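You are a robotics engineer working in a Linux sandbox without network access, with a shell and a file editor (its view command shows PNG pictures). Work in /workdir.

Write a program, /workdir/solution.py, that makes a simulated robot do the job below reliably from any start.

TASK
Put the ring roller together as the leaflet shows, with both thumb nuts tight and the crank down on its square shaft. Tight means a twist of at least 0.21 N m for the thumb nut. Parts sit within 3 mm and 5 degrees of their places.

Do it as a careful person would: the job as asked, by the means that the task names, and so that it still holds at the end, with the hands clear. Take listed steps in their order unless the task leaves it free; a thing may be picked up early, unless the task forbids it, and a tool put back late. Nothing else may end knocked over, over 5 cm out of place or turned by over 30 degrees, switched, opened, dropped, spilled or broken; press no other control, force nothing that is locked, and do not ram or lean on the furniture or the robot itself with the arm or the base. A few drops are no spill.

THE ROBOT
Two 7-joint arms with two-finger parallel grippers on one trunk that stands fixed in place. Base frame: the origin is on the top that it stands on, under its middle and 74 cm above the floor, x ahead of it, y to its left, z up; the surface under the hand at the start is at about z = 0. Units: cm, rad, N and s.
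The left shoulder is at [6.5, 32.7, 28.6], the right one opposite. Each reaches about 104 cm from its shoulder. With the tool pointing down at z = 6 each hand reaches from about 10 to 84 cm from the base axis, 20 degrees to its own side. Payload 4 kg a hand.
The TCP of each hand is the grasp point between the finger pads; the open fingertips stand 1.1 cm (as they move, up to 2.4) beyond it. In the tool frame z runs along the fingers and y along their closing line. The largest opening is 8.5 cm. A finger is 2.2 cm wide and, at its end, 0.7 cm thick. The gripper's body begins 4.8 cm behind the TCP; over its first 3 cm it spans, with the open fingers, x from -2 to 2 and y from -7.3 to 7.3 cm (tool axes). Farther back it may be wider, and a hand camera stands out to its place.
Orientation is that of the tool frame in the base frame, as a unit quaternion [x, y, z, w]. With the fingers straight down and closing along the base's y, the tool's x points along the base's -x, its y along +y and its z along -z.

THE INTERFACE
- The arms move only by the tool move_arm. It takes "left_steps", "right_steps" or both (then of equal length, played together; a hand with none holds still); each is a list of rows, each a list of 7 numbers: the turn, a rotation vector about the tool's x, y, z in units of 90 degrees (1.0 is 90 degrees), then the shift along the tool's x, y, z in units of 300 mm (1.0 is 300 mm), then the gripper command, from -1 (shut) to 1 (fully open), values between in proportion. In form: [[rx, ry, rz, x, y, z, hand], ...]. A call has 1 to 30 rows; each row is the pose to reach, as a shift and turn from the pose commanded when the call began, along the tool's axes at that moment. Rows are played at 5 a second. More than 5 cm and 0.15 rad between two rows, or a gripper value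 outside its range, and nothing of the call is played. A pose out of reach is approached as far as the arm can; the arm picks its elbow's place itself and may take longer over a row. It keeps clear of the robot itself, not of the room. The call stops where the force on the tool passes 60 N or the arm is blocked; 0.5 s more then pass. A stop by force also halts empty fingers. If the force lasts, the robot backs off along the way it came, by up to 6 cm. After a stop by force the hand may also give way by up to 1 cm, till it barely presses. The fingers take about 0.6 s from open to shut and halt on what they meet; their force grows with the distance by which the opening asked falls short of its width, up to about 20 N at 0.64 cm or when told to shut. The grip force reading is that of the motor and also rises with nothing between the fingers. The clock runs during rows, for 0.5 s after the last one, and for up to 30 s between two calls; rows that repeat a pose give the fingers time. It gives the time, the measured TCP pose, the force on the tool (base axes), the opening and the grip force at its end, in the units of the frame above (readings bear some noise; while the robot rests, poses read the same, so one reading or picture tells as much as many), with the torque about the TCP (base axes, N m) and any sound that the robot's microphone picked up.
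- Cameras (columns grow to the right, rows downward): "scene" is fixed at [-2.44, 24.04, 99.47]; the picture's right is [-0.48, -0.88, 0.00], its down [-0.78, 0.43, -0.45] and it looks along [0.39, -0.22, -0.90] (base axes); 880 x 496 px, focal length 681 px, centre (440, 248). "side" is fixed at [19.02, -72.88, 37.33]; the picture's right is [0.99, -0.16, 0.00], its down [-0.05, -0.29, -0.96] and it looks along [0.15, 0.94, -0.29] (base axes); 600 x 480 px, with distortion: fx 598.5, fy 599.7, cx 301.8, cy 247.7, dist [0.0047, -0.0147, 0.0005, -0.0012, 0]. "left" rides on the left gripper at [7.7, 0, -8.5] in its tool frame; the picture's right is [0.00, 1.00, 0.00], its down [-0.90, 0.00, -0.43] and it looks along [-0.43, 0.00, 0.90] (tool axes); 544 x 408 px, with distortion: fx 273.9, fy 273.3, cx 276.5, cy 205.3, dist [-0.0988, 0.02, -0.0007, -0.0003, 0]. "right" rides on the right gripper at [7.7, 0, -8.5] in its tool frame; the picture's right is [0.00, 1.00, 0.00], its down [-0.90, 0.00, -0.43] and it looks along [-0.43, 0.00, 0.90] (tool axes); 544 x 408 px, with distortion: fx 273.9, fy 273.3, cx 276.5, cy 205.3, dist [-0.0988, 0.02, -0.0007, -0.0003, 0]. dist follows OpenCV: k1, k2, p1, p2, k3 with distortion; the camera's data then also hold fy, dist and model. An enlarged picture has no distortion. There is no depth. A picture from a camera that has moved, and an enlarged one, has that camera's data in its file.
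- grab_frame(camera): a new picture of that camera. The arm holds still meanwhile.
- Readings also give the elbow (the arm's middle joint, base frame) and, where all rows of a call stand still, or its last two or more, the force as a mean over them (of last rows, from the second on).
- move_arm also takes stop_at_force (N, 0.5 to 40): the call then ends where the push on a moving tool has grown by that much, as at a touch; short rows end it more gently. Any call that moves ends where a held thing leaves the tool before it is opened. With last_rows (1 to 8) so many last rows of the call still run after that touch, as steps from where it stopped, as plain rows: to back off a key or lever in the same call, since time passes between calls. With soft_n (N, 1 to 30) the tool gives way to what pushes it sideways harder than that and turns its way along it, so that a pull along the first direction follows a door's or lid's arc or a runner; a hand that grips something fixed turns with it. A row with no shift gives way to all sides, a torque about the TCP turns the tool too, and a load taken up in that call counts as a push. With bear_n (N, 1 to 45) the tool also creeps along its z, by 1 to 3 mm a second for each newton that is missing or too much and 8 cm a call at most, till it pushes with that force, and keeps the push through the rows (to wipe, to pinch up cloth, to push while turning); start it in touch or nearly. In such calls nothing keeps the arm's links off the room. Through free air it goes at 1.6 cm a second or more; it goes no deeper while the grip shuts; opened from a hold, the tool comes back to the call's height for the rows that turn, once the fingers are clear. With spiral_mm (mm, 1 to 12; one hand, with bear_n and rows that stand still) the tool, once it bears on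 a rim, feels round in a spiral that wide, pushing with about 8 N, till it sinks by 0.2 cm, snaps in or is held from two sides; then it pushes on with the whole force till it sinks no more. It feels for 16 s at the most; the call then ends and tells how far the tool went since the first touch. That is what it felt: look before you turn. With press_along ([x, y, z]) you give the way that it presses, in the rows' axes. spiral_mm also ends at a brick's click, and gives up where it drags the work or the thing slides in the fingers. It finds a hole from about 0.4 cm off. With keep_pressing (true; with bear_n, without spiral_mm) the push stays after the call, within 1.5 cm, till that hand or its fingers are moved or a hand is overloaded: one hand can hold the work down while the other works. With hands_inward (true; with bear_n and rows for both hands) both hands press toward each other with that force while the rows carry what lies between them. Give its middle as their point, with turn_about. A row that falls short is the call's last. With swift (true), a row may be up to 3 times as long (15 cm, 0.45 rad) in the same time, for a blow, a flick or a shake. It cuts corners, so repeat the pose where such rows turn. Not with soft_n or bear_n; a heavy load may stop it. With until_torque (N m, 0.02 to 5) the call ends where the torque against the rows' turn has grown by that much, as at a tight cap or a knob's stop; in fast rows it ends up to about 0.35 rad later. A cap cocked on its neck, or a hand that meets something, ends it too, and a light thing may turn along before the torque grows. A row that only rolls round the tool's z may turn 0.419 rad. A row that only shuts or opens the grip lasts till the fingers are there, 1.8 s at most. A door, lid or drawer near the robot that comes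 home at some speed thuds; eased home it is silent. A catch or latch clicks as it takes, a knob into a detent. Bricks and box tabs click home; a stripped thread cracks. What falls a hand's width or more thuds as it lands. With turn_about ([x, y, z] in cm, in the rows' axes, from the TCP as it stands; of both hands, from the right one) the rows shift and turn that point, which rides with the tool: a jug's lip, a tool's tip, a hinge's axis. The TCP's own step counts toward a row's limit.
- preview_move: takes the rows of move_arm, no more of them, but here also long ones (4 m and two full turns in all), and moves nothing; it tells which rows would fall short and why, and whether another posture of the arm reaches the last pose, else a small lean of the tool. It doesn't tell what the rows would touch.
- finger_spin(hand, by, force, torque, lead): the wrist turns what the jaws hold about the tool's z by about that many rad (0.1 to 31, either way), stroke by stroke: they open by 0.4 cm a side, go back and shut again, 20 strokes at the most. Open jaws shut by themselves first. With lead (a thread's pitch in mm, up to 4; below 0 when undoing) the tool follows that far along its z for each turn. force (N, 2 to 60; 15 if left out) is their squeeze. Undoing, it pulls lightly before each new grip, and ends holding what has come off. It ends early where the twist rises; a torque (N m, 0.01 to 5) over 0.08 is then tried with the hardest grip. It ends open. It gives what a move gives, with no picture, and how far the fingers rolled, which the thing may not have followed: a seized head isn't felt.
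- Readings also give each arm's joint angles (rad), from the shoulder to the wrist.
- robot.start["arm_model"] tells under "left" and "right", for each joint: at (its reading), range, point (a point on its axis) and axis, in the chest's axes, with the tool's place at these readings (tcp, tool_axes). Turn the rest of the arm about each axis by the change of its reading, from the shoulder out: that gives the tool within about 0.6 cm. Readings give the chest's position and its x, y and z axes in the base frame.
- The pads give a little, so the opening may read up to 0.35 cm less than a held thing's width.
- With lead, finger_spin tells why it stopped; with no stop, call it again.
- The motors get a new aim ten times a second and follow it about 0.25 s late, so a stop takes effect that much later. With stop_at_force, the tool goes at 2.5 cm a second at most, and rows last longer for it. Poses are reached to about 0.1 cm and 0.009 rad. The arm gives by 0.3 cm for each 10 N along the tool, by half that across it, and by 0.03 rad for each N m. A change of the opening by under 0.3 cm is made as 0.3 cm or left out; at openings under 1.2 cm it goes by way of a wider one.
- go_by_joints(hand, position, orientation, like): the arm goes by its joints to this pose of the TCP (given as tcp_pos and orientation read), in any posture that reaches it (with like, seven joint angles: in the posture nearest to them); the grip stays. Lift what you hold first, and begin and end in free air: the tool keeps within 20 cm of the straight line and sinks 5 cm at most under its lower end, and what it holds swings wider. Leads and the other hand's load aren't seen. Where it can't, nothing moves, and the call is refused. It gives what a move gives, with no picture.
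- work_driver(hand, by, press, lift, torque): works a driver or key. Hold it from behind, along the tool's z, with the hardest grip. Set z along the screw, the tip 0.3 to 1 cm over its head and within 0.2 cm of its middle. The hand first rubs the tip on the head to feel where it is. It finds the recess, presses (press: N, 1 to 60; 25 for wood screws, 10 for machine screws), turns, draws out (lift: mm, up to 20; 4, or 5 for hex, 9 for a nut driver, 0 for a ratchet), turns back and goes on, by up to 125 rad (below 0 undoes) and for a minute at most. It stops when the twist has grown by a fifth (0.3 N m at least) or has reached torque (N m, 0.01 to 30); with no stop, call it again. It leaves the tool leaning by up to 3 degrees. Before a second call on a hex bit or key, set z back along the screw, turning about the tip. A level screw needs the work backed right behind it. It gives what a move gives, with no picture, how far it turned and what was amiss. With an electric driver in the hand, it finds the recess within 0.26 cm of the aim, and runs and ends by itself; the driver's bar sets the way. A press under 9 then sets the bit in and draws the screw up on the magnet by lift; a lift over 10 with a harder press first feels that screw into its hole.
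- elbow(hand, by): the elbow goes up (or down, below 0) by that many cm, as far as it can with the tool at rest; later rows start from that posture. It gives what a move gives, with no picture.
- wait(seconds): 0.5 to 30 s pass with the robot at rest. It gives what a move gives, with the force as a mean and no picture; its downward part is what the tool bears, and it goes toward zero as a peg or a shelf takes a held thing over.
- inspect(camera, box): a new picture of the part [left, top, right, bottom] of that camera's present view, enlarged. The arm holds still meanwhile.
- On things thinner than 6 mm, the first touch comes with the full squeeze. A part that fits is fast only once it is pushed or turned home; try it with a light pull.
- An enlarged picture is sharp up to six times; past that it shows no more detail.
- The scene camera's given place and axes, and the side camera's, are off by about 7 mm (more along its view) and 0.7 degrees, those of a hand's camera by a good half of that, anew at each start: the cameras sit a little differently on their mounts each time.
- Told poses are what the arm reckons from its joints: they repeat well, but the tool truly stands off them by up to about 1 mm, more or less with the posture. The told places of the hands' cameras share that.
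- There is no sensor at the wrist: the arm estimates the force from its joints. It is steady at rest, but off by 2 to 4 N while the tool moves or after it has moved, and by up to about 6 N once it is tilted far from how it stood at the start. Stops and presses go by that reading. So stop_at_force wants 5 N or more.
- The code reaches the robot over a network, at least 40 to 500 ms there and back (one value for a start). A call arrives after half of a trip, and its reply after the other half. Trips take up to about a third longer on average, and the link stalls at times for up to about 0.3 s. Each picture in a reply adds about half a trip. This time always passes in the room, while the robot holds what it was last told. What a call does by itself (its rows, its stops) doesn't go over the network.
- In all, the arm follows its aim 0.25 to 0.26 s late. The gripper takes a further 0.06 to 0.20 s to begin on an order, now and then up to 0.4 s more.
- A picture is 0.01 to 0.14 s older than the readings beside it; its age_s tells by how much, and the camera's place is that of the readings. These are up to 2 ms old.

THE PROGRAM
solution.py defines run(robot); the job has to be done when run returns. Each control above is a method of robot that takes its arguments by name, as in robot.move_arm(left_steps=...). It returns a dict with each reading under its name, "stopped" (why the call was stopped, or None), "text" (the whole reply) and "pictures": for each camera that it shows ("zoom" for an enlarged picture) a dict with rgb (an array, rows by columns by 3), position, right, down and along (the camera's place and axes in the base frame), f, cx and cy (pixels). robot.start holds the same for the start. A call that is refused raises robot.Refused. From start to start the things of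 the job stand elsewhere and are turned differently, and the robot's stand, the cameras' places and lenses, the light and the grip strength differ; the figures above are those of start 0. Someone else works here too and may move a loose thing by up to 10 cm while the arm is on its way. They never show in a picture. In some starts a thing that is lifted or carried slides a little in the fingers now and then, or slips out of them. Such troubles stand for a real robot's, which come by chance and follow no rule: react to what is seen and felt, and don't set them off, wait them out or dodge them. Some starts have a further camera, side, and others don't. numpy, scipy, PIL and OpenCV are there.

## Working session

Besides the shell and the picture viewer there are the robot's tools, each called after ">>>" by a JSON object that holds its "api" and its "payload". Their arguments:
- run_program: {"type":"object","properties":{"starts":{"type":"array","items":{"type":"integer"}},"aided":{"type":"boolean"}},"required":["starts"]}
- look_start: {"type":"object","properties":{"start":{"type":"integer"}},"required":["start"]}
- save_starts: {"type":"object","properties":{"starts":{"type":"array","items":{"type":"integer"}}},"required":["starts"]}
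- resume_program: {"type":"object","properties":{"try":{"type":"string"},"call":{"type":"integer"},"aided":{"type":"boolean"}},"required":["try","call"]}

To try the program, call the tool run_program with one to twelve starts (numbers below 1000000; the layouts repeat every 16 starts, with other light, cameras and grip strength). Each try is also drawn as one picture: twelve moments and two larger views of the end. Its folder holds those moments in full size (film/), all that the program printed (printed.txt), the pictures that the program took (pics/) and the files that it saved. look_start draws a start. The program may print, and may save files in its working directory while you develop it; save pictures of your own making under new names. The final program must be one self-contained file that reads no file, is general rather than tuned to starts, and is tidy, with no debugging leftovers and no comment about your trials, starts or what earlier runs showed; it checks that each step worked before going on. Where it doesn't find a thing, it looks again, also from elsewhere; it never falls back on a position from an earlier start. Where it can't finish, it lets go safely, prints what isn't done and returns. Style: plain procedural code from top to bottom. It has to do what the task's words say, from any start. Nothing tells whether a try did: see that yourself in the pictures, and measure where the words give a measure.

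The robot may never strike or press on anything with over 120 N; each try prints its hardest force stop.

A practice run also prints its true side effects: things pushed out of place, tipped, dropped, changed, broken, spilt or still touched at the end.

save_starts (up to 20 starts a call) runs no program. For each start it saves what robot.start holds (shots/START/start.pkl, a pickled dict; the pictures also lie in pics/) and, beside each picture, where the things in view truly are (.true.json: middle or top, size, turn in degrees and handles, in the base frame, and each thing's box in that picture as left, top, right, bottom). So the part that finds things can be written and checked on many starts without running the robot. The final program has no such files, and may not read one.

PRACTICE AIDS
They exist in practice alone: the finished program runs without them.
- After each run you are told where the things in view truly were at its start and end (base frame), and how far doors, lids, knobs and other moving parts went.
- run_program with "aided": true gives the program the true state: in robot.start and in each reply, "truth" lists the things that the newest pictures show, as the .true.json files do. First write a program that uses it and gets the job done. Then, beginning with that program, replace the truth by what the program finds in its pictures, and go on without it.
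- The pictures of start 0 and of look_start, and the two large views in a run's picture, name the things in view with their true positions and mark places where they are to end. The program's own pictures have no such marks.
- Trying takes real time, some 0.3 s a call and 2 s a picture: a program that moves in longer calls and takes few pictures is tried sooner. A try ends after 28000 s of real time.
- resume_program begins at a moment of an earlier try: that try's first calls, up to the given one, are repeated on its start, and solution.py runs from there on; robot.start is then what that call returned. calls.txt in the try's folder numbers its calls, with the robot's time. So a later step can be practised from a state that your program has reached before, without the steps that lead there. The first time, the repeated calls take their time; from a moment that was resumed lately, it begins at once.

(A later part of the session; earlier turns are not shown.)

```bash
cd /workdir; cat src/40_fit.py src/50_find.py
```

```text
# ---------------------------------------------------------------- laying a model over a picture

FINE = (("edge", 0.25), ("edge", 0.17), ("edge", 0.11), ("edge", 0.07), ("edge", 0.04))
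BY_PAINT = (("paint", 1.2), ("paint", 0.9), ("paint", 0.6), ("paint", 0.4), ("edge", 0.17))
BY_EDGES = (("shift", 1.1), ("shift", 0.5), ("edge", 0.17))
FROM_AFAR = (("paint", 2.5), ("paint", 2.0)) + BY_PAINT
ON_LEVEL = (0.006, 0.006, 0.3, 2, 2, 0.03)
ANY_WAY = (0.3, 0.3, 0.3, 2, 2, 1.5)


def hidden(shape, points, eye):
    """Which points the shape hides from the eye, all in the shape's frame."""
    result = np.zeros(len(points), bool)
    rays = eye - points
    for piece in shape["solids"]:
        near = norm(np.cross(piece["middle"] - points, rays), axis=1) < piece["radius"] * norm(rays, axis=1)
        normals, offsets = piece["planes"][:, :3].T, piece["planes"][:, 3]
        slopes = rays[near] @ normals
        crossings = -(points[near] @ normals + offsets + 0.015) / np.where(np.abs(slopes) < 1e-9, 1e-9, slopes)
        result[near] |= np.where(slopes < 0, crossings, 0).max(1) < np.where(slopes >= 0, crossings, 1).min(1)
    return result


def visible_marks(view, shape, place, others):
    """The points on a thing's edges that this view would show, and their share of those on its near side."""
    eye = carried(inv(place), view["place"][:3, 3])
    marks = shape["marks"]
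    sight = unit(eye - marks[:, :3])
    first, second = (sight * marks[:, 6:9]).sum(1), (sight * marks[:, 9:12]).sum(1)
    outline = (first > 0) != (second > 0)
    hole = shape["paints"] == PAINTS.index("hole")
    crease = (np.minimum(first, second) > 0.1) & (((marks[:, 6:9] * marks[:, 9:12]).sum(1) < 0.87) | hole)
    chosen = np.flatnonzero(outline | crease)
    chosen = chosen[~hidden(shape, marks[chosen, :3], eye)]
    whole = marks[chosen, 12].sum()
    points = carried(place, marks[chosen, :3])
    shown = (pick_pixels(view["blind"], project(view, points), 1) == 0) & (depth(view, points) > 1)
    for other in view["fingers"] + others:
        back = inv(other["place"])
        shown[shown] = ~hidden(other["shape"], carried(back, points[shown]), carried(back, view["place"][:3, 3]))
    chosen, points = chosen[shown], points[shown]
    pixels = project(view, points)
    along = project(view, points + 0.01 * marks[chosen, 3:6] @ place[:3, :3].T) - pixels
    outward = project(view, points + 0.01 * (marks[chosen, 6:9] + marks[chosen, 9:12]) @ place[:3, :3].T) - pixels
    normals = unit(along[:, ::-1] * (1, -1))
    normals *= np.where((normals * outward).sum(1, keepdims=True) < 0, -1, 1)
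    scale = view["f"] / max(depth(view, carried(place, shape["middle"])), 1)
    lengths = marks[chosen, 12] * norm(along, axis=1) * 100 / scale
    return dict(points=points, pixels=pixels, normals=normals, scale=scale, paints=shape["paints"][chosen],
                lengths=lengths, weights=lengths * (0.3 + 0.7 * outline + 1.7 * hole)[chosen], outline=outline[chosen],
                share=marks[chosen, 12].sum() / max(whole, 1e-6))


def across(image, marks, steps, aside=0.0):
    """The image's values along each mark's normal."""
    normals = marks["normals"]
    pixels = (marks["pixels"] + aside * normals[:, ::-1] * (1, -1))[:, None] + steps[:, None] * normals[:, None]
    return cv2.remap(image, (pixels - 0.5).astype(np.float32), None, cv2.INTER_LINEAR, borderMode=cv2.BORDER_REPLICATE)


def edges_across(view, marks, reach):
    """For each pixel along each mark's normal: how clear an edge lies there, and its exact offset."""
    steps = np.arange(-int(reach) - 2, int(reach) + 3)
    tones = np.mean([across(view["tones"], marks, steps, aside) for aside in (-1.5, 0, 1.5)], axis=0)
    slope = norm(np.gradient(tones, axis=1), axis=2) / (tones[..., 2].mean(1, keepdims=True) + 20)
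    before, at, after = slope[:, :-2], slope[:, 1:-1], slope[:, 2:]
    between = np.clip(0.5 * (before - after) / (before - 2 * at + after - 1e-9), -0.5, 0.5)
    return ((at >= before) & (at > after)) * at ** 2 / (at ** 2 + 0.03 ** 2), steps[1:-1] + between


def edge_offsets(view, marks, reach):
    """How many pixels beside each mark the picture has its edge, and how clear that edge is."""
    clear, offsets = edges_across(view, marks, 2.5 * reach)
    best = np.arange(len(clear)), (clear * np.exp(-0.5 * (offsets / reach) ** 2)).argmax(1)
    return offsets[best], clear[best]


def shift_offsets(view, marks, reach):
    """The offsets that come of shifting all the marks together to where most of them lie on edges."""
    clear = cv2.GaussianBlur(edges_across(view, marks, 1.5 * reach)[0], (2 * int(reach / 4) + 3, 1), reach / 14 + 0.5)
    offsets = marks["normals"] @ np.transpose(list(product(np.linspace(-reach, reach, 25), repeat=2)))
    votes = np.take_along_axis(clear, np.round(offsets).astype(int) + clear.shape[1] // 2, axis=1)
    return offsets[:, (marks["weights"] @ votes).argmax()], 3 * np.ones(len(clear))


def paint_offsets(view, marks, reach, labels, unknown):
    """How many pixels of its paint the picture has too many at each mark of the outline."""
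    steps = np.linspace(-reach, reach, 21)
    drawn = across(labels.astype(np.float32), marks, steps)
    known = (across(unknown, marks, steps) == 0) & (drawn % 1 == 0)
    offsets = np.zeros(len(drawn))
    for paint in set(marks["paints"][marks["outline"]]):
        seen = across(view["paints"][PAINTS[paint]], marks, steps)
        excess = (seen - (drawn == paint + 1)) * known * np.isin(drawn, (0, paint + 1))
        offsets[marks["paints"] == paint] = excess.sum(1)[marks["paints"] == paint] * reach / 10
    return offsets, (marks["outline"] & (drawn[:, 13] != marks["paints"] + 1)) * known.mean(1)


def in_line(view, shape, place, others):
    """Those of the others that may overlap the thing in this view."""
    def cone(shape, place):
        ray = carried(place, shape["middle"]) - view["place"][:3, 3]
        return unit(ray), np.arcsin(min((shape["radius"] + 1) / norm(ray), 1))

    ray, half = cone(shape, place)
    cones = [cone(other["shape"], other["place"]) for other in others]
    return [other for other, (its_ray, its_half) in zip(others, cones) if ray @ its_ray > np.cos(half + its_half)]


def unknown_pixels(view, others, shape):
    """Where the robot or another thing could hide this shape or pass for it; the plate's green cannot."""
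    unknown = view["covered"].copy()
    for other in others:
        labels = painted(view, other["shape"], other["place"])
        unknown |= labels > (other["shape"] is SHAPES["plate"] and shape is not SHAPES["plate"])
    return unknown


def fit(view, shape, place, spread, stages, others=(), axes=np.eye(3)):
    """The place near the given one at which the model matches the view best.

    The spread says how far it may turn about, and shift along, each of the axes.
    """
    start, others = place, in_line(view, shape, place, others)
    to_axes = np.kron(np.eye(2), axes.T) / np.array(spread)[:, None]
    stiffness = to_axes.T @ to_axes
    unknown = unknown_pixels(view, others, shape) if stages[0][0] == "paint" else None
    for cue, reach in stages:
        marks = visible_marks(view, shape, place, others)
        if len(marks["points"]) < 10:
            break
        reach = max(max(reach, shape["blur"]) * marks["scale"], 1.2)
        if cue == "paint":
            offsets, weights = paint_offsets(view, marks, reach, painted(view, shape, place), unknown)
        else:
            offsets, weights = (edge_offsets if cue == "edge" else shift_offsets)(view, marks, reach)
        middle = carried(place, shape["middle"])
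        shifts = np.stack([((project(view, marks["points"] + 0.01 * axis) - marks["pixels"]) * marks["normals"]).sum(1)
                           for axis in np.eye(3)], axis=1) * 100
        slopes = np.c_[np.cross(marks["points"] - middle, shifts), shifts]
        gone = np.r_[untwist(place @ inv(start))[:3], middle - carried(start, shape["middle"])]
        step = np.zeros(6)
        for _ in range(4):
            trust = 2 * weights * marks["lengths"] / (reach ** 2 + 3 * (offsets - slopes @ step) ** 2)
            step = np.linalg.solve(slopes.T @ (trust[:, None] * slopes) + stiffness,
                                   slopes.T @ (trust * offsets) - stiffness @ gone)
        place = about(middle, twist(step)) @ place
    return place


def paint_match(view, shape, place, others):
    """How much more of the thing's main paint there is inside its outline than just outside."""
    labels = painted(view, shape, place)
    left, top, width, height = cv2.boundingRect(labels)
    if not width:
        return 0.0
    area = np.s_[max(top - 9, 0):top + height + 9, max(left - 9, 0):left + width + 9]
    labels, known = labels[area], unknown_pixels(view, others, shape)[area] == 0
    main = np.bincount(labels.ravel(), minlength=len(PAINTS) + 1)[1:-1].argmax()
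    paint = view["paints"][PAINTS[main]][area]
    margin = min(0.5 * view["f"] / max(depth(view, place[:3, 3]), 1), 9)
    inside, beside = (labels == main + 1) & known, (grown(labels, margin) > 0) & (labels == 0) & known
    return max(paint[inside].sum() / (inside.sum() + 1) - paint[beside].sum() / (beside.sum() + 1), 0)


def edge_match(view, shape, place, others):
    """How well the model's edges lie on the picture's (0 to 1), and how much of the thing is in sight."""
    marks = visible_marks(view, shape, place, others)
    if len(marks["points"]) < 10:
        return 0.0, 0.0
    reach = max(shape["blur"] * marks["scale"], 0.8)
    offsets, clear = edge_offsets(view, marks, reach)
    return np.average(np.sqrt(clear) * np.exp(-0.5 * (offsets / reach) ** 2), weights=marks["weights"]), marks["share"]


def sighting(view, name, place, others):
    """What is kept about a thing: where it is, how well that matches the view, and how closely it was seen."""
    shape = SHAPES[name]
    others = in_line(view, shape, place, others)
    edges, share = edge_match(view, shape, place, others)
    return dict(kind=name, shape=shape, place=place, share=share, seated=False,
                quality=edges * (0.25 + 0.75 * paint_match(view, shape, place, others)) ** 0.3,
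                scale=view["f"] / max(depth(view, place[:3, 3]), 1))


def measure(view, name, place, spread, others, ways=(BY_PAINT, BY_EDGES)):
    """The best sighting of the thing near this place, over its look-alike turns and these ways of fitting."""
    shape, spins = SHAPES[name], KINDS[name]["spins"]
    others = in_line(view, shape, place, others)
    sightings = []
    for stages in ways:
        near = fit(view, shape, place, spread, stages, others)
        spun = [near @ turn("z", spin) for spin in spins]
        near = max(spun, key=lambda each: edge_match(view, shape, each, others)[0])
        sightings.append(sighting(view, name, fit(view, shape, near, spread, FINE[1:], others), others))
        if sightings[-1]["quality"] > 0.75:
            break
    return best_of(sightings)


def best_of(sightings):
    return max(sightings, key=lambda seen: seen["quality"])


# ---------------------------------------------------------------- finding things

FOUND = 0.5
SMALL_PAINTS = ("red", "yellow", "wood", "bronze", "steel")


def window(view, low, size, shrink):
    """The camera that shows this part of the view, shrunk."""
    return dict(place=view["place"], f=view["f"] * shrink, centre=(view["centre"] - low) * shrink,
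                size=tuple(np.maximum(np.round(size * shrink), 1).astype(int).tolist()))


def guesses(view, kind, stances, box, unknown, level):
    """The likeliest place of such a thing at a patch of its paint, with a score, for each way it may lie."""
    shape = kind["shape"]
    middle = on_level(view, box[:2] + box[2:] / 2, level + 1.5)
    scale = view["f"] / depth(view, middle)
    reach = int(1.25 * shape["radius"] * scale + 0.7 * scale)
    shrink = min(1, 22 / reach + 1.2 / scale)
    low = box[:2] - reach
    area = window(view, low, box[2:] + 2 * reach, shrink)
    warp = np.c_[np.eye(2) * shrink, (0.5 - low) * shrink - 0.5]
    doubt = cv2.warpAffine(unknown.astype(np.float32), warp, area["size"], borderValue=1)
    paints = {piece["paint"] for piece in shape["solids"]}
    seen = {paint: cv2.warpAffine(view["paints"][paint], warp, area["size"]) * (1 - doubt) for paint in paints}
    found = []
    for stance, period in stances:
        for degrees in np.arange(0, period, 10 if shape["radius"] > 5 else 20):
            place = pose((*middle[:2], level)) @ turn("z", degrees) @ stance
            centre = carried(place, shape["middle"])
            labels = painted(window(view, project(view, centre) - reach, np.full(2, 2 * reach), shrink), shape, place)
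            beside = ((grown(labels, max(0.6 * scale * shrink, 1)) > 0) & (labels == 0)).astype(np.float32)
            score = -0.8 * cv2.matchTemplate(seen[kind["paint"]], beside, cv2.TM_CCORR) / (beside.sum() + 1)
            for paint in sorted(paints):
                inside = (labels == PAINTS.index(paint) + 1).astype(np.float32)
                score += (cv2.matchTemplate(seen[paint] + 0.4 * doubt, inside, cv2.TM_CCORR)
                          / (np.count_nonzero(labels % len(PAINTS)) + 1))
            _, best, _, corner = cv2.minMaxLoc(score)
            there = on_level(view, low + reach + np.array(corner) / shrink, centre[2])
            found.append((best, pose(there - centre) @ place))
    return found


def grounded(view, name, place, reach):
    """The place, moved along the line of sight onto the table if the thing is no more than this far above it."""
    gap = carried(place, SHAPES[name]["corners"])[:, 2].min()
    sight = carried(place, SHAPES[name]["middle"]) - view["place"][:3, 3]
    return pose(sight * gap / max(-sight[2], 1)) @ place if gap < reach else place


def levelled(name, place):
    """The place, turned about the thing's middle into one of the ways that it can lie, if it is near to one."""
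    up, middle = place[2, :3], SHAPES[name]["middle"]
    nearest = max((stance[2, :3] for stance, _ in KINDS[name]["stances"]), key=lambda its_up: its_up @ up)
    return place @ about(middle, twist(np.r_[np.cross(nearest, up) * (nearest @ up > 0.94), 0, 0, 0]))


def settle(view, name, place, others):
    """A sighting of such a thing near this place: lying as guessed or, if that fits better, any other way."""
    if name == "plate":
        return measure(view, name, place, (0.015, 0.015, 0.3, 2, 2, 1), others)
    reach, lead = (3, 0.02) if name == "crank" else (0.8, 0.07)
    level = measure(view, name, grounded(view, name, levelled(name, place), reach), ON_LEVEL, others)
    if name == "nut" or name == "drive" and tilt(level["place"]) > 70:
        end_for_end = level["place"] @ about((0, 0, 0.95 if name == "nut" else 3.3), turn("x", 180))
        level = best_of([level, measure(view, name, grounded(view, name, end_for_end, reach), ON_LEVEL, others)])
    if name != "crank" and (name not in PARTS or not 0.2 < level["quality"] < 0.7):
        return level
    starts, tried = [place], []
    if name == "crank":
        starts += [level["place"], levelled(name, place)]
        starts += [place @ about(SHAPES[name]["middle"], turn("y", degrees)) for degrees in (-15, 15)]
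    for start in starts:
        askew = grounded(view, name, measure(view, name, start, ANY_WAY, others)["place"], 0)
        tried.append(sighting(view, name, askew, others))
        if tried[-1]["quality"] > 0.8:
            break
    return best_of(tried) if best_of(tried)["quality"] > level["quality"] + lead else level


def patches(view, paint, others):
    """Boxes (left, top, width, height) round the patches of this paint on the bench that no thing explains."""
    shape = min((kind["shape"] for kind in KINDS.values() if kind["paint"] == paint), key=lambda shape: shape["radius"])
    free = grown(unknown_pixels(view, others, shape), view["f"] / 200) == 0
    found = []
    for least in (0.95, 0.5):
        mask = np.uint8(free & (view["paints"][paint] > least))
        mask = cv2.morphologyEx(mask, cv2.MORPH_OPEN, np.ones((3, 3), np.uint8))
        for stats in cv2.connectedComponentsWithStats(mask)[2][1:]:
            centre = stats[:2] + stats[2:4] / 2
            point = on_level(view, centre, 1.5)
            area = stats[4] * (depth(view, point) / view["f"]) ** 2
            likely = min(0.2 * shape["radius"] ** 2, 4) < area < 7 * shape["radius"] ** 2
            new = all(norm(box[:2] + box[2:] / 2 - centre) > 0.25 * box[2:].max() for _, box in found)
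            if new and likely and -10 < point[0] < 70 and abs(point[1]) < 80:
                found.append((area * least, stats[:4]))
    return [box for _, box in sorted(found, key=lambda patch: -patch[0])]


def explain(view, paint, box, others):
    """The best sighting of a thing of this paint at a patch: lying as usual, on top of the assembly, or tipped over."""
    kinds = [kind for kind in KINDS.values() if kind["paint"] == paint]
    unknown = unknown_pixels(view, others, kinds[0]["shape"])
    point = on_level(view, box[:2] + box[2:] / 2, 3)
    off_plate = min(((np.abs(carried(inv(other["place"]), point)[:2]) - (7, 11)).max()
                     for other in others if other["kind"] == "plate"), default=np.inf)
    ground = PLATE_TOP if off_plate < 0 else 0
    best = dict(quality=0, share=0)
    for usual, level in [(True, ground)] + [(True, 6.0)] * int(off_plate < 4) + [(False, ground)]:
        found = []
        for kind in kinds:
            split = 4 if kind["name"] == "crank" else 1
            stances = kind["stances"][:split] if usual else kind["stances"][split:]
            found += [(score, kind["name"], place)
                      for score, place in guesses(view, kind, stances, box, unknown, level)]
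        tried = []
        for score, name, place in sorted(found, key=lambda guess: -guess[0]):
            least = max(0.1 if usual else 0.3, max(guess[0] for guess in found) - 0.3)
            if score < least or len(tried) == 4 or best["quality"] > 0.8:
                break
            if all(name != other or norm(untwist(inv(earlier) @ place)[:3]) > 0.6 for other, earlier in tried):
                tried.append((name, place))
                best = best_of([best, settle(view, name, place, others)])
        if best["quality"] > 0.66:
            break
    return best


def printed_on(other, seen):
    """Whether what was seen is only a picture on the leaflet."""
    return other["kind"] == "leaflet" and touches(other["shape"], carried(inv(other["place"]), [middle_of(seen)]), 1)


def search(view, paints, known):
    """Sightings of things at the patches of these paints that no known thing explains."""
    found = []
    for paint in paints:
        tried = []
        while len(tried) < 6:
            boxes = [box for box in patches(view, paint, known + found)
                     if all(np.abs(box - earlier).max() > 4 for earlier in tried)]
            if not boxes:
                break
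            tried.append(boxes[0])
            seen = explain(view, paint, boxes[0], known + found)
            clear = seen["share"] > 0.4 and seen["quality"] > FOUND + 0.25 * (1 - seen["share"])
            if clear and not any(printed_on(other, seen) for other in known):
                found.append(seen)
    return found


def find_leaflet(views):
    """The leaflet, by its three rows of three green pictures on pale paper, or None."""
    green = [(y + dy, up + du) for y, up in product((-13.3, 0, 13.3), (3.3, 11.6, 21.7))
             for dy, du in ((-3, 0), (3, 0.3), (-1.5, -1), (1, -0.7))]
    paper = list(product((-20, -6.7, 6.7, 20), (3, 8, 12, 17, 22))) + list(product((-13.3, 0, 13.3), (0.4, 18, 26)))
    points = np.array([(up * np.sin(LEAFLET_LEAN), y, up * np.cos(LEAFLET_LEAN) + 0.3) for y, up in green + paper])
    maps = []
    for view in views:
        lean = cv2.GaussianBlur(view["paints"]["green"], (0, 0), view["f"] / 150)
        pale = view["paints"]["steel"] * (1 - view["paints"]["dark"])
        maps.append([(image * (view["covered"] == 0)).astype(np.float32) for image in (lean - 0.2, 0.5 * pale - lean)])
    best, spans = np.array([25.0, 0, 0]), np.array([60.0, 70, 180])
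    for steps in ((2.5, 2.5, 10), (0.7, 0.7, 2.5), (0.25, 0.25, 0.8)):
        xs, ys, angles = (np.arange(-span, span + step / 2, step) + at for at, span, step in zip(best, spans, steps))
        shifts = np.array(list(product(xs, ys, [0])))
        scores = np.zeros((len(angles), len(shifts)))
        for (row, degrees), (view, images) in product(enumerate(angles), zip(views, maps)):
            pixels = project(view, shifts[:, None] + carried(turn("z", degrees), points))
            scores[row] += pick_pixels(images[0], pixels[:, :len(green)]).sum(1)
            scores[row] += pick_pixels(images[1], pixels[:, len(green):]).sum(1)
        row, column = np.unravel_index(scores.argmax(), scores.shape)
        best, spans = np.r_[shifts[column, :2], angles[row]], 1.5 * np.array(steps)
    return dict(kind="leaflet", shape=SHAPES["leaflet"], place=pose((*best[:2], 0)) @ turn("z", best[2]), seated=True,
                quality=scores.max())
```

```bash
cd /workdir; cat src/60_motion.py src/70_survey.py
```

```text
# ---------------------------------------------------------------- moving the arms

DOWN = turn("y", 180)
HIGH = 32.5
MAP_CORNER, MAP_CELL, MAP_SIZE = np.array([-40.0, -110.0]), 0.2, (700, 1100)


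def joints(world, hand, places):
    """The joint angles that reach these tool places with the elbow up, the third joint at zero left out."""
    places = np.reshape(places, (-1, 4, 4))
    wrist = places[:, :3, 3] - WRIST * places[:, :3, 2] - world["shoulder"][hand]
    span = norm(wrist, axis=1)
    swing = np.arctan2(wrist[:, 1], wrist[:, 0])
    elbow = np.arccos(np.clip((span ** 2 - UPPER_ARM ** 2 - FOREARM ** 2) / (2 * UPPER_ARM * FOREARM), -1, 1))
    lean = np.arccos(wrist[:, 2] / span) - np.arctan2(FOREARM * np.sin(elbow), UPPER_ARM + FOREARM * np.cos(elbow))
    rest = Rotation.from_euler("ZY", np.c_[swing, lean + elbow]).inv().as_matrix() @ places[:, :3, :3] * (-1, -1, 1)
    side = np.where(rest[:, 0, 2] >= 0, 1, -1)
    twisted = np.arctan2(side * rest[:, 1, 2], side * rest[:, 0, 2])
    bend = side * np.arccos(np.clip(rest[:, 2, 2], -1, 1))
    roll = np.arctan2(side * rest[:, 2, 1], -side * rest[:, 2, 0])
    return np.c_[swing, lean, elbow, twisted, bend, roll]


def tool_axes(angles):
    forearm = Rotation.from_euler("ZY", np.c_[angles[:, 0], angles[:, 1] + angles[:, 2]])
    return (forearm * Rotation.from_euler("ZYZ", angles[:, 3:] + (0, 0, np.pi))).as_matrix()


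def plain_posture(world, hand, place):
    """What the seven joints read when the arm is at this place with its elbow up; the two arms are mirror images."""
    side = np.sign(world["shoulder"][hand][1])
    return np.insert(joints(world, hand, place)[0], 2, 0) * (-side, 1, 0, 1, side, 1, side)


def wound_up(world, hand):
    """By how many rad the arm has strayed from its plain posture."""
    return np.abs(world["reading"][hand + "_joint angles"] - plain_posture(world, hand, tool_place(world, hand))).max()


def strain(world, hand, places):
    """A cost that grows as the arm nears a straight wrist or its joints' limits, and is infinite at those."""
    angles = joints(world, hand, places)
    swing, _, elbow, twisted, bend, roll = np.abs(angles).T
    nearness = np.c_[ramp(swing, 1.6, 2.4), ramp(elbow, 2.2, 2.48), ramp(-elbow, -0.8, -0.3), ramp(bend, 1.6, 1.98),
                     ramp(roll, 1.7, 2.8)]
    costs = 2 * (nearness ** 2).sum(1) + 0.4 * twisted + 3 * ramp(-angles[:, 4], -0.5, 0)
    return np.where(nearness.max(1) < 1, costs, np.inf)


def feet(world):
    """Where the two arms and the mast stand on the table."""
    return [shoulder[:2] for shoulder in world["shoulder"].values()] + [np.zeros(2)]


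def height_map(things, margins, columns=()):
    """Maps of how high the things, the wall and the robot's columns stand, each widened by one of the margins."""
    pieces = [carried(thing["place"], piece["corners"]) for thing in things for piece in thing["shape"]["solids"]]
    pieces += [ring(COLUMN, 45, *at) for at in columns]
    for thing in things:
        if thing["kind"] == "leaflet":
            square = pose(carried(thing["place"], (25, 0, 0))) @ turn("z", 90 * round(heading(thing["place"]) / 90))
            pieces.append(carried(square, list(product((0, 40), (-150, 150), [50]))))
    heights = np.zeros(MAP_SIZE[::-1], np.float32)
    for corners in sorted(pieces, key=lambda corners: corners[:, 2].max()):
        fill_hull(heights, (corners[:, :2] - MAP_CORNER) / MAP_CELL, corners[:, 2].max())
    return [grown(heights, margin / MAP_CELL) for margin in margins]


def sunk(heights, place, points):
    """How far the deepest of these points lies under the height map when carried to this place."""
    points = carried(place, points)
    return (pick_pixels(heights, (points[:, :2] - MAP_CORNER) / MAP_CELL) - points[:, 2]).max()


def rows_between(start, path, step):
    """The path as evenly spaced places that are near enough together to be rows."""
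    places = [start] + list(path)
    legs = [untwist(inv(a) @ b) for a, b in zip(places, places[1:])]
    times = np.cumsum([0] + [max(norm(leg[:3]) / 0.135, norm(leg[3:]) / step, 1e-6) for leg in legs])
    rows = []
    for time in np.linspace(0, times[-1], int(np.ceil(times[-1])) + 1)[1:]:
        k = min(np.searchsorted(times, time, "right"), len(legs)) - 1
        rows.append(places[k] @ twist(legs[k] * (time - times[k]) / (times[k + 1] - times[k])))
    return rows


def steps(world, hand, places):
    """These tool places as rows for move_arm."""
    back, units = inv(tool_place(world, hand)), np.repeat([np.pi / 2, 30], 3)
    return [[*(untwist(back @ place) / units).tolist(), world["grip"][hand]] for place in places]


def set_grip(world, hand, width):
    world["grip"][hand] = float(np.clip(2 * width / OPEN - 1, -1, 1))


def move(world, hand, path, step=4.5, **options):
    """Takes the tool along the path; False if it was stopped, fell short or lost what it held."""
    rows = rows_between(tool_place(world, hand), path, step)
    while rows:
        now, rows = rows[:22], rows[22:]
        world["reading"] = world["robot"].move_arm(**{hand + "_steps": steps(world, hand, now)}, **options)
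        error = untwist(inv(now[-1]) @ tool_place(world, hand))
        if world["reading"]["stopped"] or norm(error[:3]) > 0.06 or norm(error[3:]) > 0.8:
            return False
    return True


def grip(world, hand, width):
    set_grip(world, hand, width)
    move(world, hand, [tool_place(world, hand)])


def eased(needs, slope):
    """The least values along a path that meet the needs and change no faster than the slope."""
    apart = np.abs(np.subtract.outer(np.arange(len(needs)), np.arange(len(needs))))
    return np.maximum((needs - slope * np.maximum(apart - 2, 0)).max(1), 0)


def route(world, hand, start, goal, points):
    """A path of tool places that winds the wrist the short way and takes these tool points clear of everything."""
    angles = joints(world, hand, [start, goal])
    wrists = np.array([carried(place, (0, 0, -WRIST)) for place in (start, goal)]) - world["shoulder"][hand]
    length = max(norm(wrists[1] - wrists[0]), norm((goal - start)[:3, 3]), 12 * np.abs(angles[1] - angles[0]).max())
    count = int(length / 1.5) + 2
    line = np.linspace(*wrists, count)
    line[:, :2] *= np.maximum(min(32, *norm(wrists[:, :2], axis=1)) / norm(line[:, :2], axis=1, keepdims=True), 1)
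    path = [pose(wrist + world["shoulder"][hand], axes) @ pose((0, 0, WRIST))
            for wrist, axes in zip(line, tool_axes(np.linspace(*angles, count)))]
    for foot in feet(world):
        away = unit(np.array([carried(place, (0, 0, -8))[:2] for place in path]) - foot)
        gaps = [(carried(place, points)[:, :2] - foot) @ np.c_[way, way[::-1] * (1, -1)]
                for place, way in zip(path, away)]
        needs = np.array([(COLUMN + 3 - gap[np.abs(gap[:, 1]) < COLUMN + 1, 0]).max(initial=0) for gap in gaps])
        needs = np.minimum(needs, 1.5 * np.minimum(np.arange(count), np.arange(count)[::-1]))
        path = [pose((*(way * push), 0)) @ place for place, way, push in zip(path, away, eased(needs, 1))]
    path = [start] + path + [goal]
    heights, = height_map(world["things"], [1.0])
    heights = np.maximum(heights, 1.5 if world["held"] else 7.5)
    needs = np.array([min(sunk(heights, place, points) + 2.5, 35) for place in path])
    return [raised(place, lift) for place, lift in zip(path, eased(needs, 1.5))] + [goal]


def tool_points(world, hand):
    """Points on the hand and on what it holds, in the tool frame."""
    held = world["held"]
    if held and held["hand"] == hand:
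        return np.vstack([hand_points(held["width"]), carried(inv(held["grasp"]), held["shape"]["marks"][:, :3])])
    return np.vstack([hand_points(OPEN), box_points(finger_boxes(3.0), 1.0) + (0, 0, 1)])


def fly(world, hand, goal):
    return move(world, hand, route(world, hand, tool_place(world, hand), goal, tool_points(world, hand)))


def lift(world, hand):
    """Takes the tool straight up till it is above all things."""
    tool = tool_place(world, hand)
    return tool[2, 3] > HIGH - 2 or move(world, hand, [raised(tool, HIGH - tool[2, 3])])


def park(world, hand):
    """Takes the arm out to its side and, if it has wound itself up, by its joints back into the plain posture."""
    if world["parked"][hand]:
        return
    side = np.sign(world["shoulder"][hand][1])
    place = pose((*world["shoulder"][hand][:2] + (14, 31 * side), HIGH)) @ turn("z", 180 + 65 * side) @ DOWN
    world["parked"][hand] = fly(world, hand, place)
    if wound_up(world, hand) > 1.3 and lift(world, hand):
        with suppress(world["robot"].Refused):
            world["reading"] = world["robot"].go_by_joints(
                hand=hand, position=place[:3, 3].tolist(), like=plain_posture(world, hand, place).tolist(),
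                orientation=Rotation.from_matrix(place[:3, :3]).as_quat().tolist())
            world["parked"][hand] = not world["reading"]["stopped"]


def park_both(world):
    for hand in HANDS:
        park(world, hand)


def travel(world, hand, goal):
    """Takes the tool over the things to a place in free air, the other arm having made way; False if it can't."""
    park(world, HANDS[hand == "left"])
    if wound_up(world, hand) > 2.2 and not world["held"]:
        park(world, hand)
    world["parked"][hand] = False
    arrived = fly(world, hand, goal)
    if not arrived and wound_up(world, hand) > 1.3 and opening(world, hand) > 0.3:
        park(world, hand)
        world["parked"][hand] = False
        arrived = fly(world, hand, goal)
    return arrived


# ---------------------------------------------------------------- looking round

SEARCH_POINTS = [np.array([x, y, 0.0]) for x, y in ((20, -45), (18, 0), (20, 45), (42, 35), (42, -35),
                                                    (10, -16), (10, 16), (45, 0), (40, 62), (40, -62))]


def without(things, *left_out):
    return [thing for thing in things if not any(thing is other for other in left_out)]


def loose(world, name):
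    return [thing for thing in world["things"] if thing["kind"] == name and not thing["seated"]]


def seated(world, name):
    return next(thing for thing in world["things"] if thing["kind"] == name and thing["seated"])


def notice(world, view, target=None):
    """Brings what is known up to date with a view: measures things anew, forgets those gone, adds new ones."""
    for thing in [thing for thing in world["things"] if thing["kind"] in KINDS and not thing["seated"]]:
        others = without(world["things"], thing)
        before = sighting(view, thing["kind"], thing["place"], others)
        if before["share"] < 0.5:
            continue
        near = in_line(view, thing["shape"], thing["place"], others)
        there = paint_match(view, thing["shape"], thing["place"], near) > 0.35
        sharper = before["scale"] * before["share"] > 1.2 * thing["scale"] * thing["share"]
        if thing is not target and there and not sharper:
            continue
        seen = settle(view, thing["kind"], thing["place"], others)
        if seen["quality"] > (0.58 if thing is target else FOUND):
            thing.update(seen)
        elif before["share"] > 0.7 or thing is target:
            world["things"] = others
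    world["things"] += search(view, SMALL_PAINTS, world["things"])


def scan(world, camera, paints):
    """Looks at all this camera sees, and then closely at each patch of these paints that nothing explains."""
    whole = look(world, camera)
    world["things"] = [thing for thing in world["things"] if thing["seated"] or thing["kind"] not in PARTS
                       or sighting(whole, thing["kind"], thing["place"], without(world["things"], thing))["share"] < 0.7
                       or paint_match(whole, thing["shape"], thing["place"], without(world["things"], thing)) > 0.15]
    looked = []
    for paint in paints:
        for _ in range(7):
            if not any(missing(world, name) for name, kind in KINDS.items() if kind["paint"] == paint):
                break
            points = [on_level(whole, box[:2] + box[2:] / 2, 1.5) for box in patches(whole, paint, world["things"])]
            points = [point for point in points if all(norm(point - earlier) > 4 for earlier in looked)]
            if not points:
                break
            looked.append(min(points, key=lambda point: norm(point - world["plate"][:3, 3])))
            notice(world, look(world, camera, looked[-1], 11))


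def missing(world, name):
    """Whether fewer things of this kind are known for sure than there should be."""
    sure = [thing["seated"] or thing["quality"] > 0.56 for thing in world["things"] if thing["kind"] == name]
    return sum(sure) < KINDS[name]["count"]


def viewpoints(world, hand, target, distance):
    """Costs and tool places, free of all things, from which the hand's camera looks down on the target."""
    places = []
    for degrees, lean in product(range(0, 360, 15), (0, 20, -20)):
        tool = turn("z", degrees) @ DOWN @ turn("y", lean)
        camera = tool @ world["mount"][hand]
        places.append(pose(target - carried(camera, (0, -0.15 * distance, distance))) @ tool)
    heights, = height_map(world["things"], [3.0], feet(world))
    costs = strain(world, hand, places) + np.array([tilt(place @ DOWN) / 15 for place in places])
    return [(cost, place) for cost, place in zip(costs, places)
            if cost < np.inf and sunk(heights, place, hand_points(OPEN)) < -3]


def effort(world, hand, places):
    """A cost for getting this hand to these places from where the arms are."""
    change = np.abs(joints(world, hand, places) - joints(world, hand, tool_place(world, hand)))
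    return 0.2 * change.max(1) + 0.1 * change[:, 0] + 0.5 * world["parked"][hand]


def look_from_above(world, target, distance):
    """Takes the handier camera over the target; returns its hand, or None."""
    options = [(cost + effort(world, hand, place)[0], hand, place)
               for hand in HANDS for cost, place in viewpoints(world, hand, target, distance)]
    if not options:
        return None
    _, hand, place = min(options, key=lambda option: option[0])
    set_grip(world, hand, OPEN)
    travel(world, hand, place)
    return hand


def survey(world, names):
    """Looks for the things of these kinds, from the mast and then with the hands, until all are known."""
    for point in [None] + SEARCH_POINTS:
        wanted = {KINDS[name]["paint"] for name in names if missing(world, name)}
        if not wanted:
            return
        if point is None:
            park_both(world)
            scan(world, "scene", SMALL_PAINTS)
        else:
            hand = look_from_above(world, point, 42)
            if hand:
                scan(world, hand, [paint for paint in SMALL_PAINTS if paint in wanted])


def find_bench(world):
    """Finds the leaflet and, roughly, the base plate."""
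    views = [look(world, "scene")]
    for point in SEARCH_POINTS:
        world["things"] = [find_leaflet(views)]
        plates = search(views[-1], ["green"], world["things"])
        if plates:
            plate = best_of(plates)
            world["things"].append(dict(plate, seated=True))
            world["plate"] = pose((*plate["place"][:2, 3], 0)) @ turn("z", heading(plate["place"]))
            return True
        hand = look_from_above(world, point, 48)
        views += [look(world, hand)] if hand else []
    return False


def plate_in(world, view, spread):
    others = without(world["things"], seated(world, "plate"))
    return measure(view, "plate", world["plate"], spread, others, (FROM_AFAR, BY_EDGES))


def calibrate(world):
    """Measures the plate from two sides with each hand, and so its place and how each camera really sits."""
    shots = []
    for hand in sorted(HANDS, key=lambda hand: -norm(world["shoulder"][hand] - world["plate"][:3, 3])):
        options = viewpoints(world, hand, world["plate"][:3, 3], 33)
        pairs = [(cost + other_cost + effort(world, hand, first)[0] + 2 * first[:3, 0] @ second[:3, 0], first, second)
                 for (cost, first), (other_cost, second) in product(options, options)]
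        for place in min(pairs, key=lambda pair: pair[0])[1:] if pairs else ():
            travel(world, hand, place)
            view = look(world, hand, world["plate"][:3, 3], 13.5)
            plate = plate_in(world, view, (0.02, 0.02, 0.1, 2, 2, 0.6))
            if plate["quality"] > FOUND:
                shots.append((hand, view["told"], inv(view["place"]) @ plate["place"]))

    def unpack(values):
        return pose((*values[:2], 0)) @ turn("z", values[2]), dict(zip(HANDS, (twist(values[3:9]), twist(values[9:]))))

    def misfit(values):
        plate, errors = unpack(values)
        gaps = [untwist(inv(plate) @ told @ errors[hand] @ seen) / np.repeat([0.002, 0.04], 3)
                for hand, told, seen in shots]
        return np.concatenate(gaps + [values[3:] / np.tile(np.repeat([0.008, 0.4], 3), 2)])

    if len(shots) < 2:
        return False
    start = np.r_[world["plate"][:2, 3], heading(world["plate"]), np.zeros(12)]
    world["plate"], errors = unpack(least_squares(misfit, start).x)
    world["mount_error"].update(errors)
    park_both(world)
    view = look(world, "scene", world["plate"][:3, 3], 15)
    plate = plate_in(world, view, (0.008, 0.008, 0.02, 2, 2, 1.5))
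    shift = world["plate"] @ inv(plate["place"]) if plate["quality"] > FOUND else pose()
    world["mount_error"]["scene"] = inv(view["told"]) @ shift @ view["told"]
    leaflet, plate = world["things"]
    leaflet["place"], plate["place"] = shift @ leaflet["place"], world["plate"]
    return True


def wake(robot):
    """What is known at the start."""
    start = robot.start
    world = dict(robot=robot, reading=start, things=[], held=None, balked=[], parked=dict.fromkeys(HANDS, False),
                 grip=dict.fromkeys(HANDS, 1.0), lens={}, mount={}, mount_error={}, table_colour={})
    chest = pose(start["chest position"], np.transpose(start["chest axes"]))
    world["shoulder"] = {hand: carried(chest, (*start["arm_model"][hand]["point"][0][:2], 0)) for hand in HANDS}
    for camera, picture in start["pictures"].items():
        carrier = tool_place(world, camera) if camera in HANDS else pose()
        world["lens"][camera], world["mount_error"][camera] = lens_of(picture), pose()
        world["mount"][camera] = inv(carrier) @ camera_place(picture)
    return world


def clear_view(world):
    """Lifts both hands above all things and swings them out to the sides."""
    for hand in HANDS:
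        lift(world, hand)
        park(world, hand)
```

```bash
cd /workdir; cat dev/t_drop.py; cat dev/hook.py; cat dev/t_logic.py; cat dev/odd dev/lg
```

```text
"""offline: a part lies dropped at a random place; can the planner get it seated?"""
import sys;ARG=sys.argv[1:];sys.argv[1:]=['99'];src=open('/workdir/dev/t_logic.py').read();exec(src[:src.index('for s in map')])
import multiprocessing as mp
def one(seed):
    global out
    rng=np.random.default_rng(seed);s=int(rng.integers(16));w=fat(W[s]);w['robot']=Fake(w);w['undone']=[];out=[]
    k=int(rng.choice([0,1,0,1,2,3,4,6,7,6,7,8]));name,seat=STEPS[k]
    for n,st in STEPS[:k]:
        t=loose(w,n)[0];t.update(place=w['plate']@st,seated=True)
    t=loose(w,name)[0]
    for o in loose(w,name)[1:]: o['quality']=.6
    t['quality']=.9;others=without(w['things'],t);stances=KINDS[name]['stances'];j=int(rng.integers(1,len(stances)))
    if name=='bush' and j==2 or name=='drive' and j==2: j=1
    H,=height_map(others,[.1],feet(w));p0=middle_of(t)[:2];P=w['plate'][:2,3]
    for _ in range(999):
        xy=p0+(P-p0)*rng.random()+rng.normal(size=2)*7;pl=pose((*xy,0))@turn('z',rng.random()*360)@stances[j][0]
        on=np.abs(carried(inv(w['plate']),(*xy,0))[:2]/(6,10)).max()<1;pl=raised(pl,2*on)
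        if sunk(H,pl,t['shape']['marks'][:,:3])<.01 and 2<xy[0]<55: break
    t['place']=pl;t0=time.process_time();ok=lib.fit_part(w,name,seat)
    return ok,name,j,'%d L%d %s st%d at %s rel%s cpu %.0f: %s %s'%(seed,s,name,j,xy.round(),(xy-P).round(),time.process_time()-t0,' | '.join(out)[:330],w['robot'].bad[:1])
if __name__=='__main__':
    res=mp.Pool(2).map(one,range(int(ARG[0]),int(ARG[1])),1);cnt={}
    for ok,n,j,l in res:
        cnt.setdefault((n,j),[]).append(ok)
        if not ok or l.count('|')>=4 or 'LIMIT' in l: print('OK ' if ok else 'BAD',l)
    print({k:'%d/%d'%(sum(v),len(v)) for k,v in sorted(cnt.items())})


# ======================= DEV HOOK =======================
import pickle as _pk, time as _tm, sys as _sys, traceback as _tb
np.set_printoptions(suppress=True, linewidth=220, precision=2)
_LOG = []
_W = {}
def dlog(*a):
    line = '[%6.1f] ' % _W.get('clock', 0) + ' '.join(str(x) for x in a)
    _LOG.append(line)
    open('log.txt', 'a').write(line + '\n')
class _Rec:
    def __init__(self, robot):
        self._r = robot; self.start = robot.start; self.Refused = robot.Refused; self.n = 0
        self.f = open('rec.pkl', 'wb'); self._save('start', {}, robot.start)
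    def _save(self, name, kw, r):
        r = dict(r)
        if 'pictures' in r:
            r['pictures'] = {c: dict(p, rgb=cv2.imencode('.png', p['rgb'])[1]) for c, p in r['pictures'].items()}
        _pk.dump((name, kw, r), self.f); self.f.flush()
    def __getattr__(self, name):
        def call(**kw):
            try:
                r = getattr(self._r, name)(**kw)
            except self.Refused as e:
                dlog('REFUSED', name, e); self._save(name, kw, dict(refused=str(e))); raise
            self.n += 1
            if r.get('stopped'): r['text'] = r['text'].replace(r['stopped'], '')
            self._save(name, kw, r)
            _W['clock'] = r.get('clock', _W.get('clock', 0)); _W['truth'] = r.get('truth') or _W.get('truth')
            extra = [l for l in r['text'].split('\n') if l.strip() and not l.startswith(('left_', 'right_', 'chest', 'clock')) and 'joints allow a turn' not in l]
            h = 'left' if 'left_steps' in kw or kw.get('hand') == 'left' else 'right'
            if name == 'inspect':
                dlog('#%d' % self.n, 'inspect', kw)
            elif h + '_tcp_pos' in r:
                dlog('#%d' % self.n, name, h, len(kw.get(h + '_steps', [])), {k: v for k, v in kw.items() if 'steps' not in k} or '', 'p', r[h + '_tcp_pos'], 'w', r[h + '_gripper_width'],
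                     'F', r[h + '_force'], 'Mz', r[h + '_moment'][2], 'q', np.round(r[h + '_joint angles'], 1), (r['stopped'] or '')[:90], ' | '.join(extra)[:500])
            else:
                dlog('#%d' % self.n, name, ' | '.join(extra)[:400])
            return r
        return call
def _brief(t):
    return '%s%s t%.0f h%.0f q%.2f s%.2f' % (t['kind'], middle_of(t), tilt(t['place']), heading(t['place']), t['quality'], t.get('share', 0))
def _state(world):
    return {k: v for k, v in world.items() if k != 'robot'}
def _slim(x):
    if isinstance(x, dict): return {k: _slim(v) for k, v in x.items() if k not in ('shape', 'robot', 'pictures')}
    if isinstance(x, list): return [_slim(v) for v in x]
    return x
def _fat(x):
    if isinstance(x, dict):
        x = {k: _fat(v) for k, v in x.items()}
        if 'kind' in x: x['shape'] = SHAPES[x['kind']]
    if isinstance(x, list): return [_fat(v) for v in x]
    return x
def _trace(name, after=None):
    f = globals()[name]
    def g(*a, **k):
        t0 = _tm.process_time(); r = f(*a, **k)
        dlog('  <' + name + '>', 'cpu %.1f' % (_tm.process_time() - t0), after(r, *a, **k) if after else r)
        return r
    globals()[name] = g
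_wake = wake
def wake(robot):
    _W['world'] = _wake(_Rec(robot)); return _W['world']
_trace('search', lambda r, *a: [_brief(t) for t in r])
_se = settle
def settle(*a):
    r = _se(*a)
    if r['quality'] > .4 and r['share'] > .3 or _sys._getframe(1).f_code.co_name == 'notice': dlog('  <settle>', _sys._getframe(1).f_code.co_name, _brief(r))
    return r
_trace('find_leaflet', lambda r, *a: _brief(r))
_trace('calibrate', lambda r, w: (r, w['plate'][:3, 3], heading(w['plate']), {c: untwist(e) * (57, 57, 57, 1, 1, 1) for c, e in w['mount_error'].items()}))
_trace('survey', lambda r, w, n: [_brief(t) for t in w['things'] if t['kind'] in n])
_trace('best_plan', lambda p, w, t, *a: p and '%s %s c%.1f open%.1f w%.1f g%s tilt %.0f/%.0f goal%s t%.0f h%.0f' % (t['kind'], p['hand'], p['cost'], p['opening'] or 0, p['width'], p['grasp'][:3, 3],
       tilt(t['place'] @ p['grasp'] @ DOWN), tilt(p['goal'] @ p['grasp'] @ DOWN), p['goal'][:3, 3], tilt(p['goal']), heading(p['goal'])))
_trace('plate_shift', lambda r, w, *a: untwist(inv(w['plate']) @ r @ w['plate']) * (57, 57, 57, 1, 1, 1))
_trace('offset', lambda r, g, p: (np.array(r), (inv(g) @ p)[:2, 3], 'h %.1f' % heading(inv(g) @ p)))
_trace('confirm', lambda r, w, p: (r, _brief(p)))
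for _n in ('pick', 'close_on', 'lower_onto_seat', 'set_aside', 'set_down', 'run_down', 'tighten', 'turn_crank'): _trace(_n)
_trace('read_square', lambda r, w, c: heading(inv(w['plate']) @ seated(w, 'drive')['place']))
_rd, _ti = run_down, tighten
def run_down(world):
    if not _W['cfg'].get('quick'): return _rd(world)
    n = world['held']; stroke(world, n['hand'], 1.2, .03); n['goal'] = raised(n['goal'], .83); return True
def tighten(world):
    return bool(_W['cfg'].get('quick')) or _ti(world)
_mh = measure_held
def measure_held(world):
    g = world['held']['grasp']; _W['sight'] = []; r = _mh(world)
    dlog('  <measure_held>', r, 'change in tool frame', untwist(inv(world['held']['grasp']) @ g) * (57, 57, 57, 1, 1, 1), np.array(_W['sight'])); return r
_si = sighting
def sighting(*a):
    r = _si(*a); _W.setdefault('sight', []).append(r['quality']); return r
_fp = fit_part
def fit_part(world, name, seat):
    k = next(i for i, (n, s) in enumerate(STEPS) if s is seat)
    if k < _W.get('skip', 0): return True
    if k >= _W.get('until', 99): return False
    n = world['robot'].n
    _pk.dump((k, _slim(world)), open('w_%d.pkl' % n, 'wb'))
    dlog('=== STEP', k, name, 'after call', n); print('step', k, name, 'call', n, 'clock', _W.get('clock'))
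    return _fp(world, name, seat)
_fly = fly
_RNG = np.random.default_rng()
def fly(world, hand, goal):
    h = world['held']; p = _W['cfg'].get('drop', 0); done = _W.setdefault('dropped', [])
    if not (h and h['hand'] == hand and p and h['kind'] not in done and h['kind'] in _W['cfg'].get('kinds', PARTS) and _RNG.random() < p): return _fly(world, hand, goal)
    done.append(h['kind']); T = tool_place(world, hand)
    rows = rows_between(T, route(world, hand, T, goal, tool_points(world, hand)), 4.5)[:26]
    k = int(_RNG.integers(1, len(rows) + 1)); rows = (rows + rows[-1:] * 3)[:k + 3]; st = steps(world, hand, rows)
    for r in st[k - 1:]: r[6] = min(1., 2 * (h['width'] + 2.5) / OPEN - 1)
    dlog('!!! DROP', h['kind'], 'at', rows[k][:3, 3])
    world['reading'] = world['robot'].move_arm(**{hand + '_steps': st}); grip(world, hand, 0)
    return False
_run = run
def run(robot):
    import json as _js, os as _os
    cfg = _js.load(open('/workdir/dev/cfg.json')) if _os.path.exists('/workdir/dev/cfg.json') else {}
    _W['until'] = cfg.get('until', 99); _W['cfg'] = cfg; t0 = _tm.time()
    if robot.start.get('clock') != 0:
        k, w = _pk.load(open('/workdir/runs/' + cfg['resume'], 'rb')); w = _fat(w); w['robot'] = _Rec(robot); _W['world'] = w; _W['skip'] = k
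        w['robot'].n = int(cfg['resume'].split('_')[-1][:-4])
        globals().update(wake=lambda r: w, clear_view=lambda w: 0, find_bench=lambda w: 1, calibrate=lambda w: 1)
    try:
        _run(robot)
    finally:
        _pk.dump(_slim(_W['world']), open('world.pkl', 'wb')); print('clock', _W.get('clock'), 'real %.0f' % (_tm.time() - t0))
from tools import *
W=pickle.load(open('/workdir/dev/worlds.pkl','rb'))
class Fake:
    def __init__(s,w): s.w=w;s.rows=0;s.bad=[]
    def move_arm(s,**kw):
        w=s.w;h='left' if 'left_steps' in kw else 'right';rows=np.array(kw[h+'_steps']);T=tool_place(w,h);prev=np.eye(4);P=[]
        assert len(rows)<=30
        for r in rows:
            D=twist(r[:6]*np.repeat([np.pi/2,30],3));e=untwist(inv(prev)@D);assert norm(e[:3])<.15 and norm(e[3:])<5,e;prev=D;P.append(T@D)
        J=joints(w,h,P);lim=np.array([2.9,2.1,2.52,3,2.03,3.0])
        if (np.abs(J)>lim).any() or J[:,2].min()<.05: s.bad.append('LIMIT%s'%np.round(J[(np.abs(J)/lim).max(1).argmax()],2))
        s.rows+=len(rows)+2.5;T=P[-1];wd=(rows[-1,6]+1)*4.25
        if wd<.01: wd=s.width
        return dict(w['reading'],**{h+'_tcp_pos':T[:3,3],h+'_orientation':Rotation.from_matrix(T[:3,:3]).as_quat(),h+'_gripper_width':wd},stopped=None)
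lib.wound_up=lambda *a:0;lib.survey=lambda *a:None;lib.look=lambda *a:None;lib.notice=lambda *a:None;lib.plate_shift=lambda *a:np.eye(4);lib.run_down=lib.tighten=lambda *a:True;lib.read_square=lambda *a:None
def mh(w):
    h=w['held'];h['place']=tool_place(w,h['hand'])@inv(h['grasp']);return True
lib.measure_held=mh
def cf(w,p): w['things'].append(dict(p,place=p['goal'],seated=True));return True
lib.confirm=cf
co=lib.close_on
def close(w,t,p):
    w['robot'].width=p['width'];aside=norm(p['goal'][:2,3]-w['plate'][:2,3])>7
    J=joints(w,p['hand'],[t['place']@p['grasp'],p['goal']@p['grasp']])
    out.append('%s%s/%s c%.1f t%.0f/%.0f o%.1f%s%s'%(t['kind'],'' if p['cost']<4.5 else np.round(middle_of(t)[:2]).astype(int),p['hand'][0],p['cost'],tilt(t['place']@p['grasp']@DOWN),tilt(p['goal']@p['grasp']@DOWN),p['opening']-p['width'],' w%.1f'%p['width'] if t['kind']=='crank' else '',
       ' ASIDE%s t%.0f'%(np.round(p['goal'][:2,3]).astype(int),tilt(p['goal'])) if aside else ' yaw%.0f'%heading(inv(w['plate'])@p['goal']) if t['kind'] in('crank','drive') else ''))
    return co(w,t,p)
lib.close_on=close
for s in map(int,sys.argv[1:] or range(16)):
    w=fat(W[s]);w['robot']=Fake(w);w['undone']=[];out=[];t0=time.process_time()
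    for name,seat in STEPS:
        if not lib.fit_part(w,name,seat): out.append('FAILED '+name);break
    else: out.append('turn %s'%lib.turn_crank(w))
    print(s,'cpu %.0f rows %.0f'%(time.process_time()-t0,w['robot'].rows),' | '.join(out),w['robot'].bad)
#!/bin/bash
# odd RUN..: the unusual lines of the logs
for r in "$@"; do echo "=========== $r"; dev/lg $r '#1 ' '' 400 | grep -E 'DROP|False|STOP|stopped|out of reach|go_by|REFUSED|set_aside|spiral|None$|STEP|finger_spin|thud|sound|crack|click' | grep -v '<set_down>' | sed -e 's/=== STEP \([0-9]\) \([a-z]*\).*/S\1 \2/' -e 's/ w [0-9.]* F / F /' | cut -c1-${W:-190}; done
#!/bin/bash
# lg RUN from-pattern [to-pattern] [width]: log without settle lines
sed -n "/$2/,/${3:-NEVERMATCH}/p" /workdir/runs/$1/log.txt | grep -v -e '<settle>' -e 'inspect {' -e '<search> cpu [0-9.]* \[\]' | sed -e 's/move_arm/mv/; s/stopped in row \([0-9]*\) ([a-z]* hand): /STOP\1 /; s/the force on the tool changed by as much as was asked.*/touch/; s/cpu [0-9.]* //; s/stop_at_force/saf/; s/, .press_along.: [^}]*//' | cut -c1-${4:-200}
```

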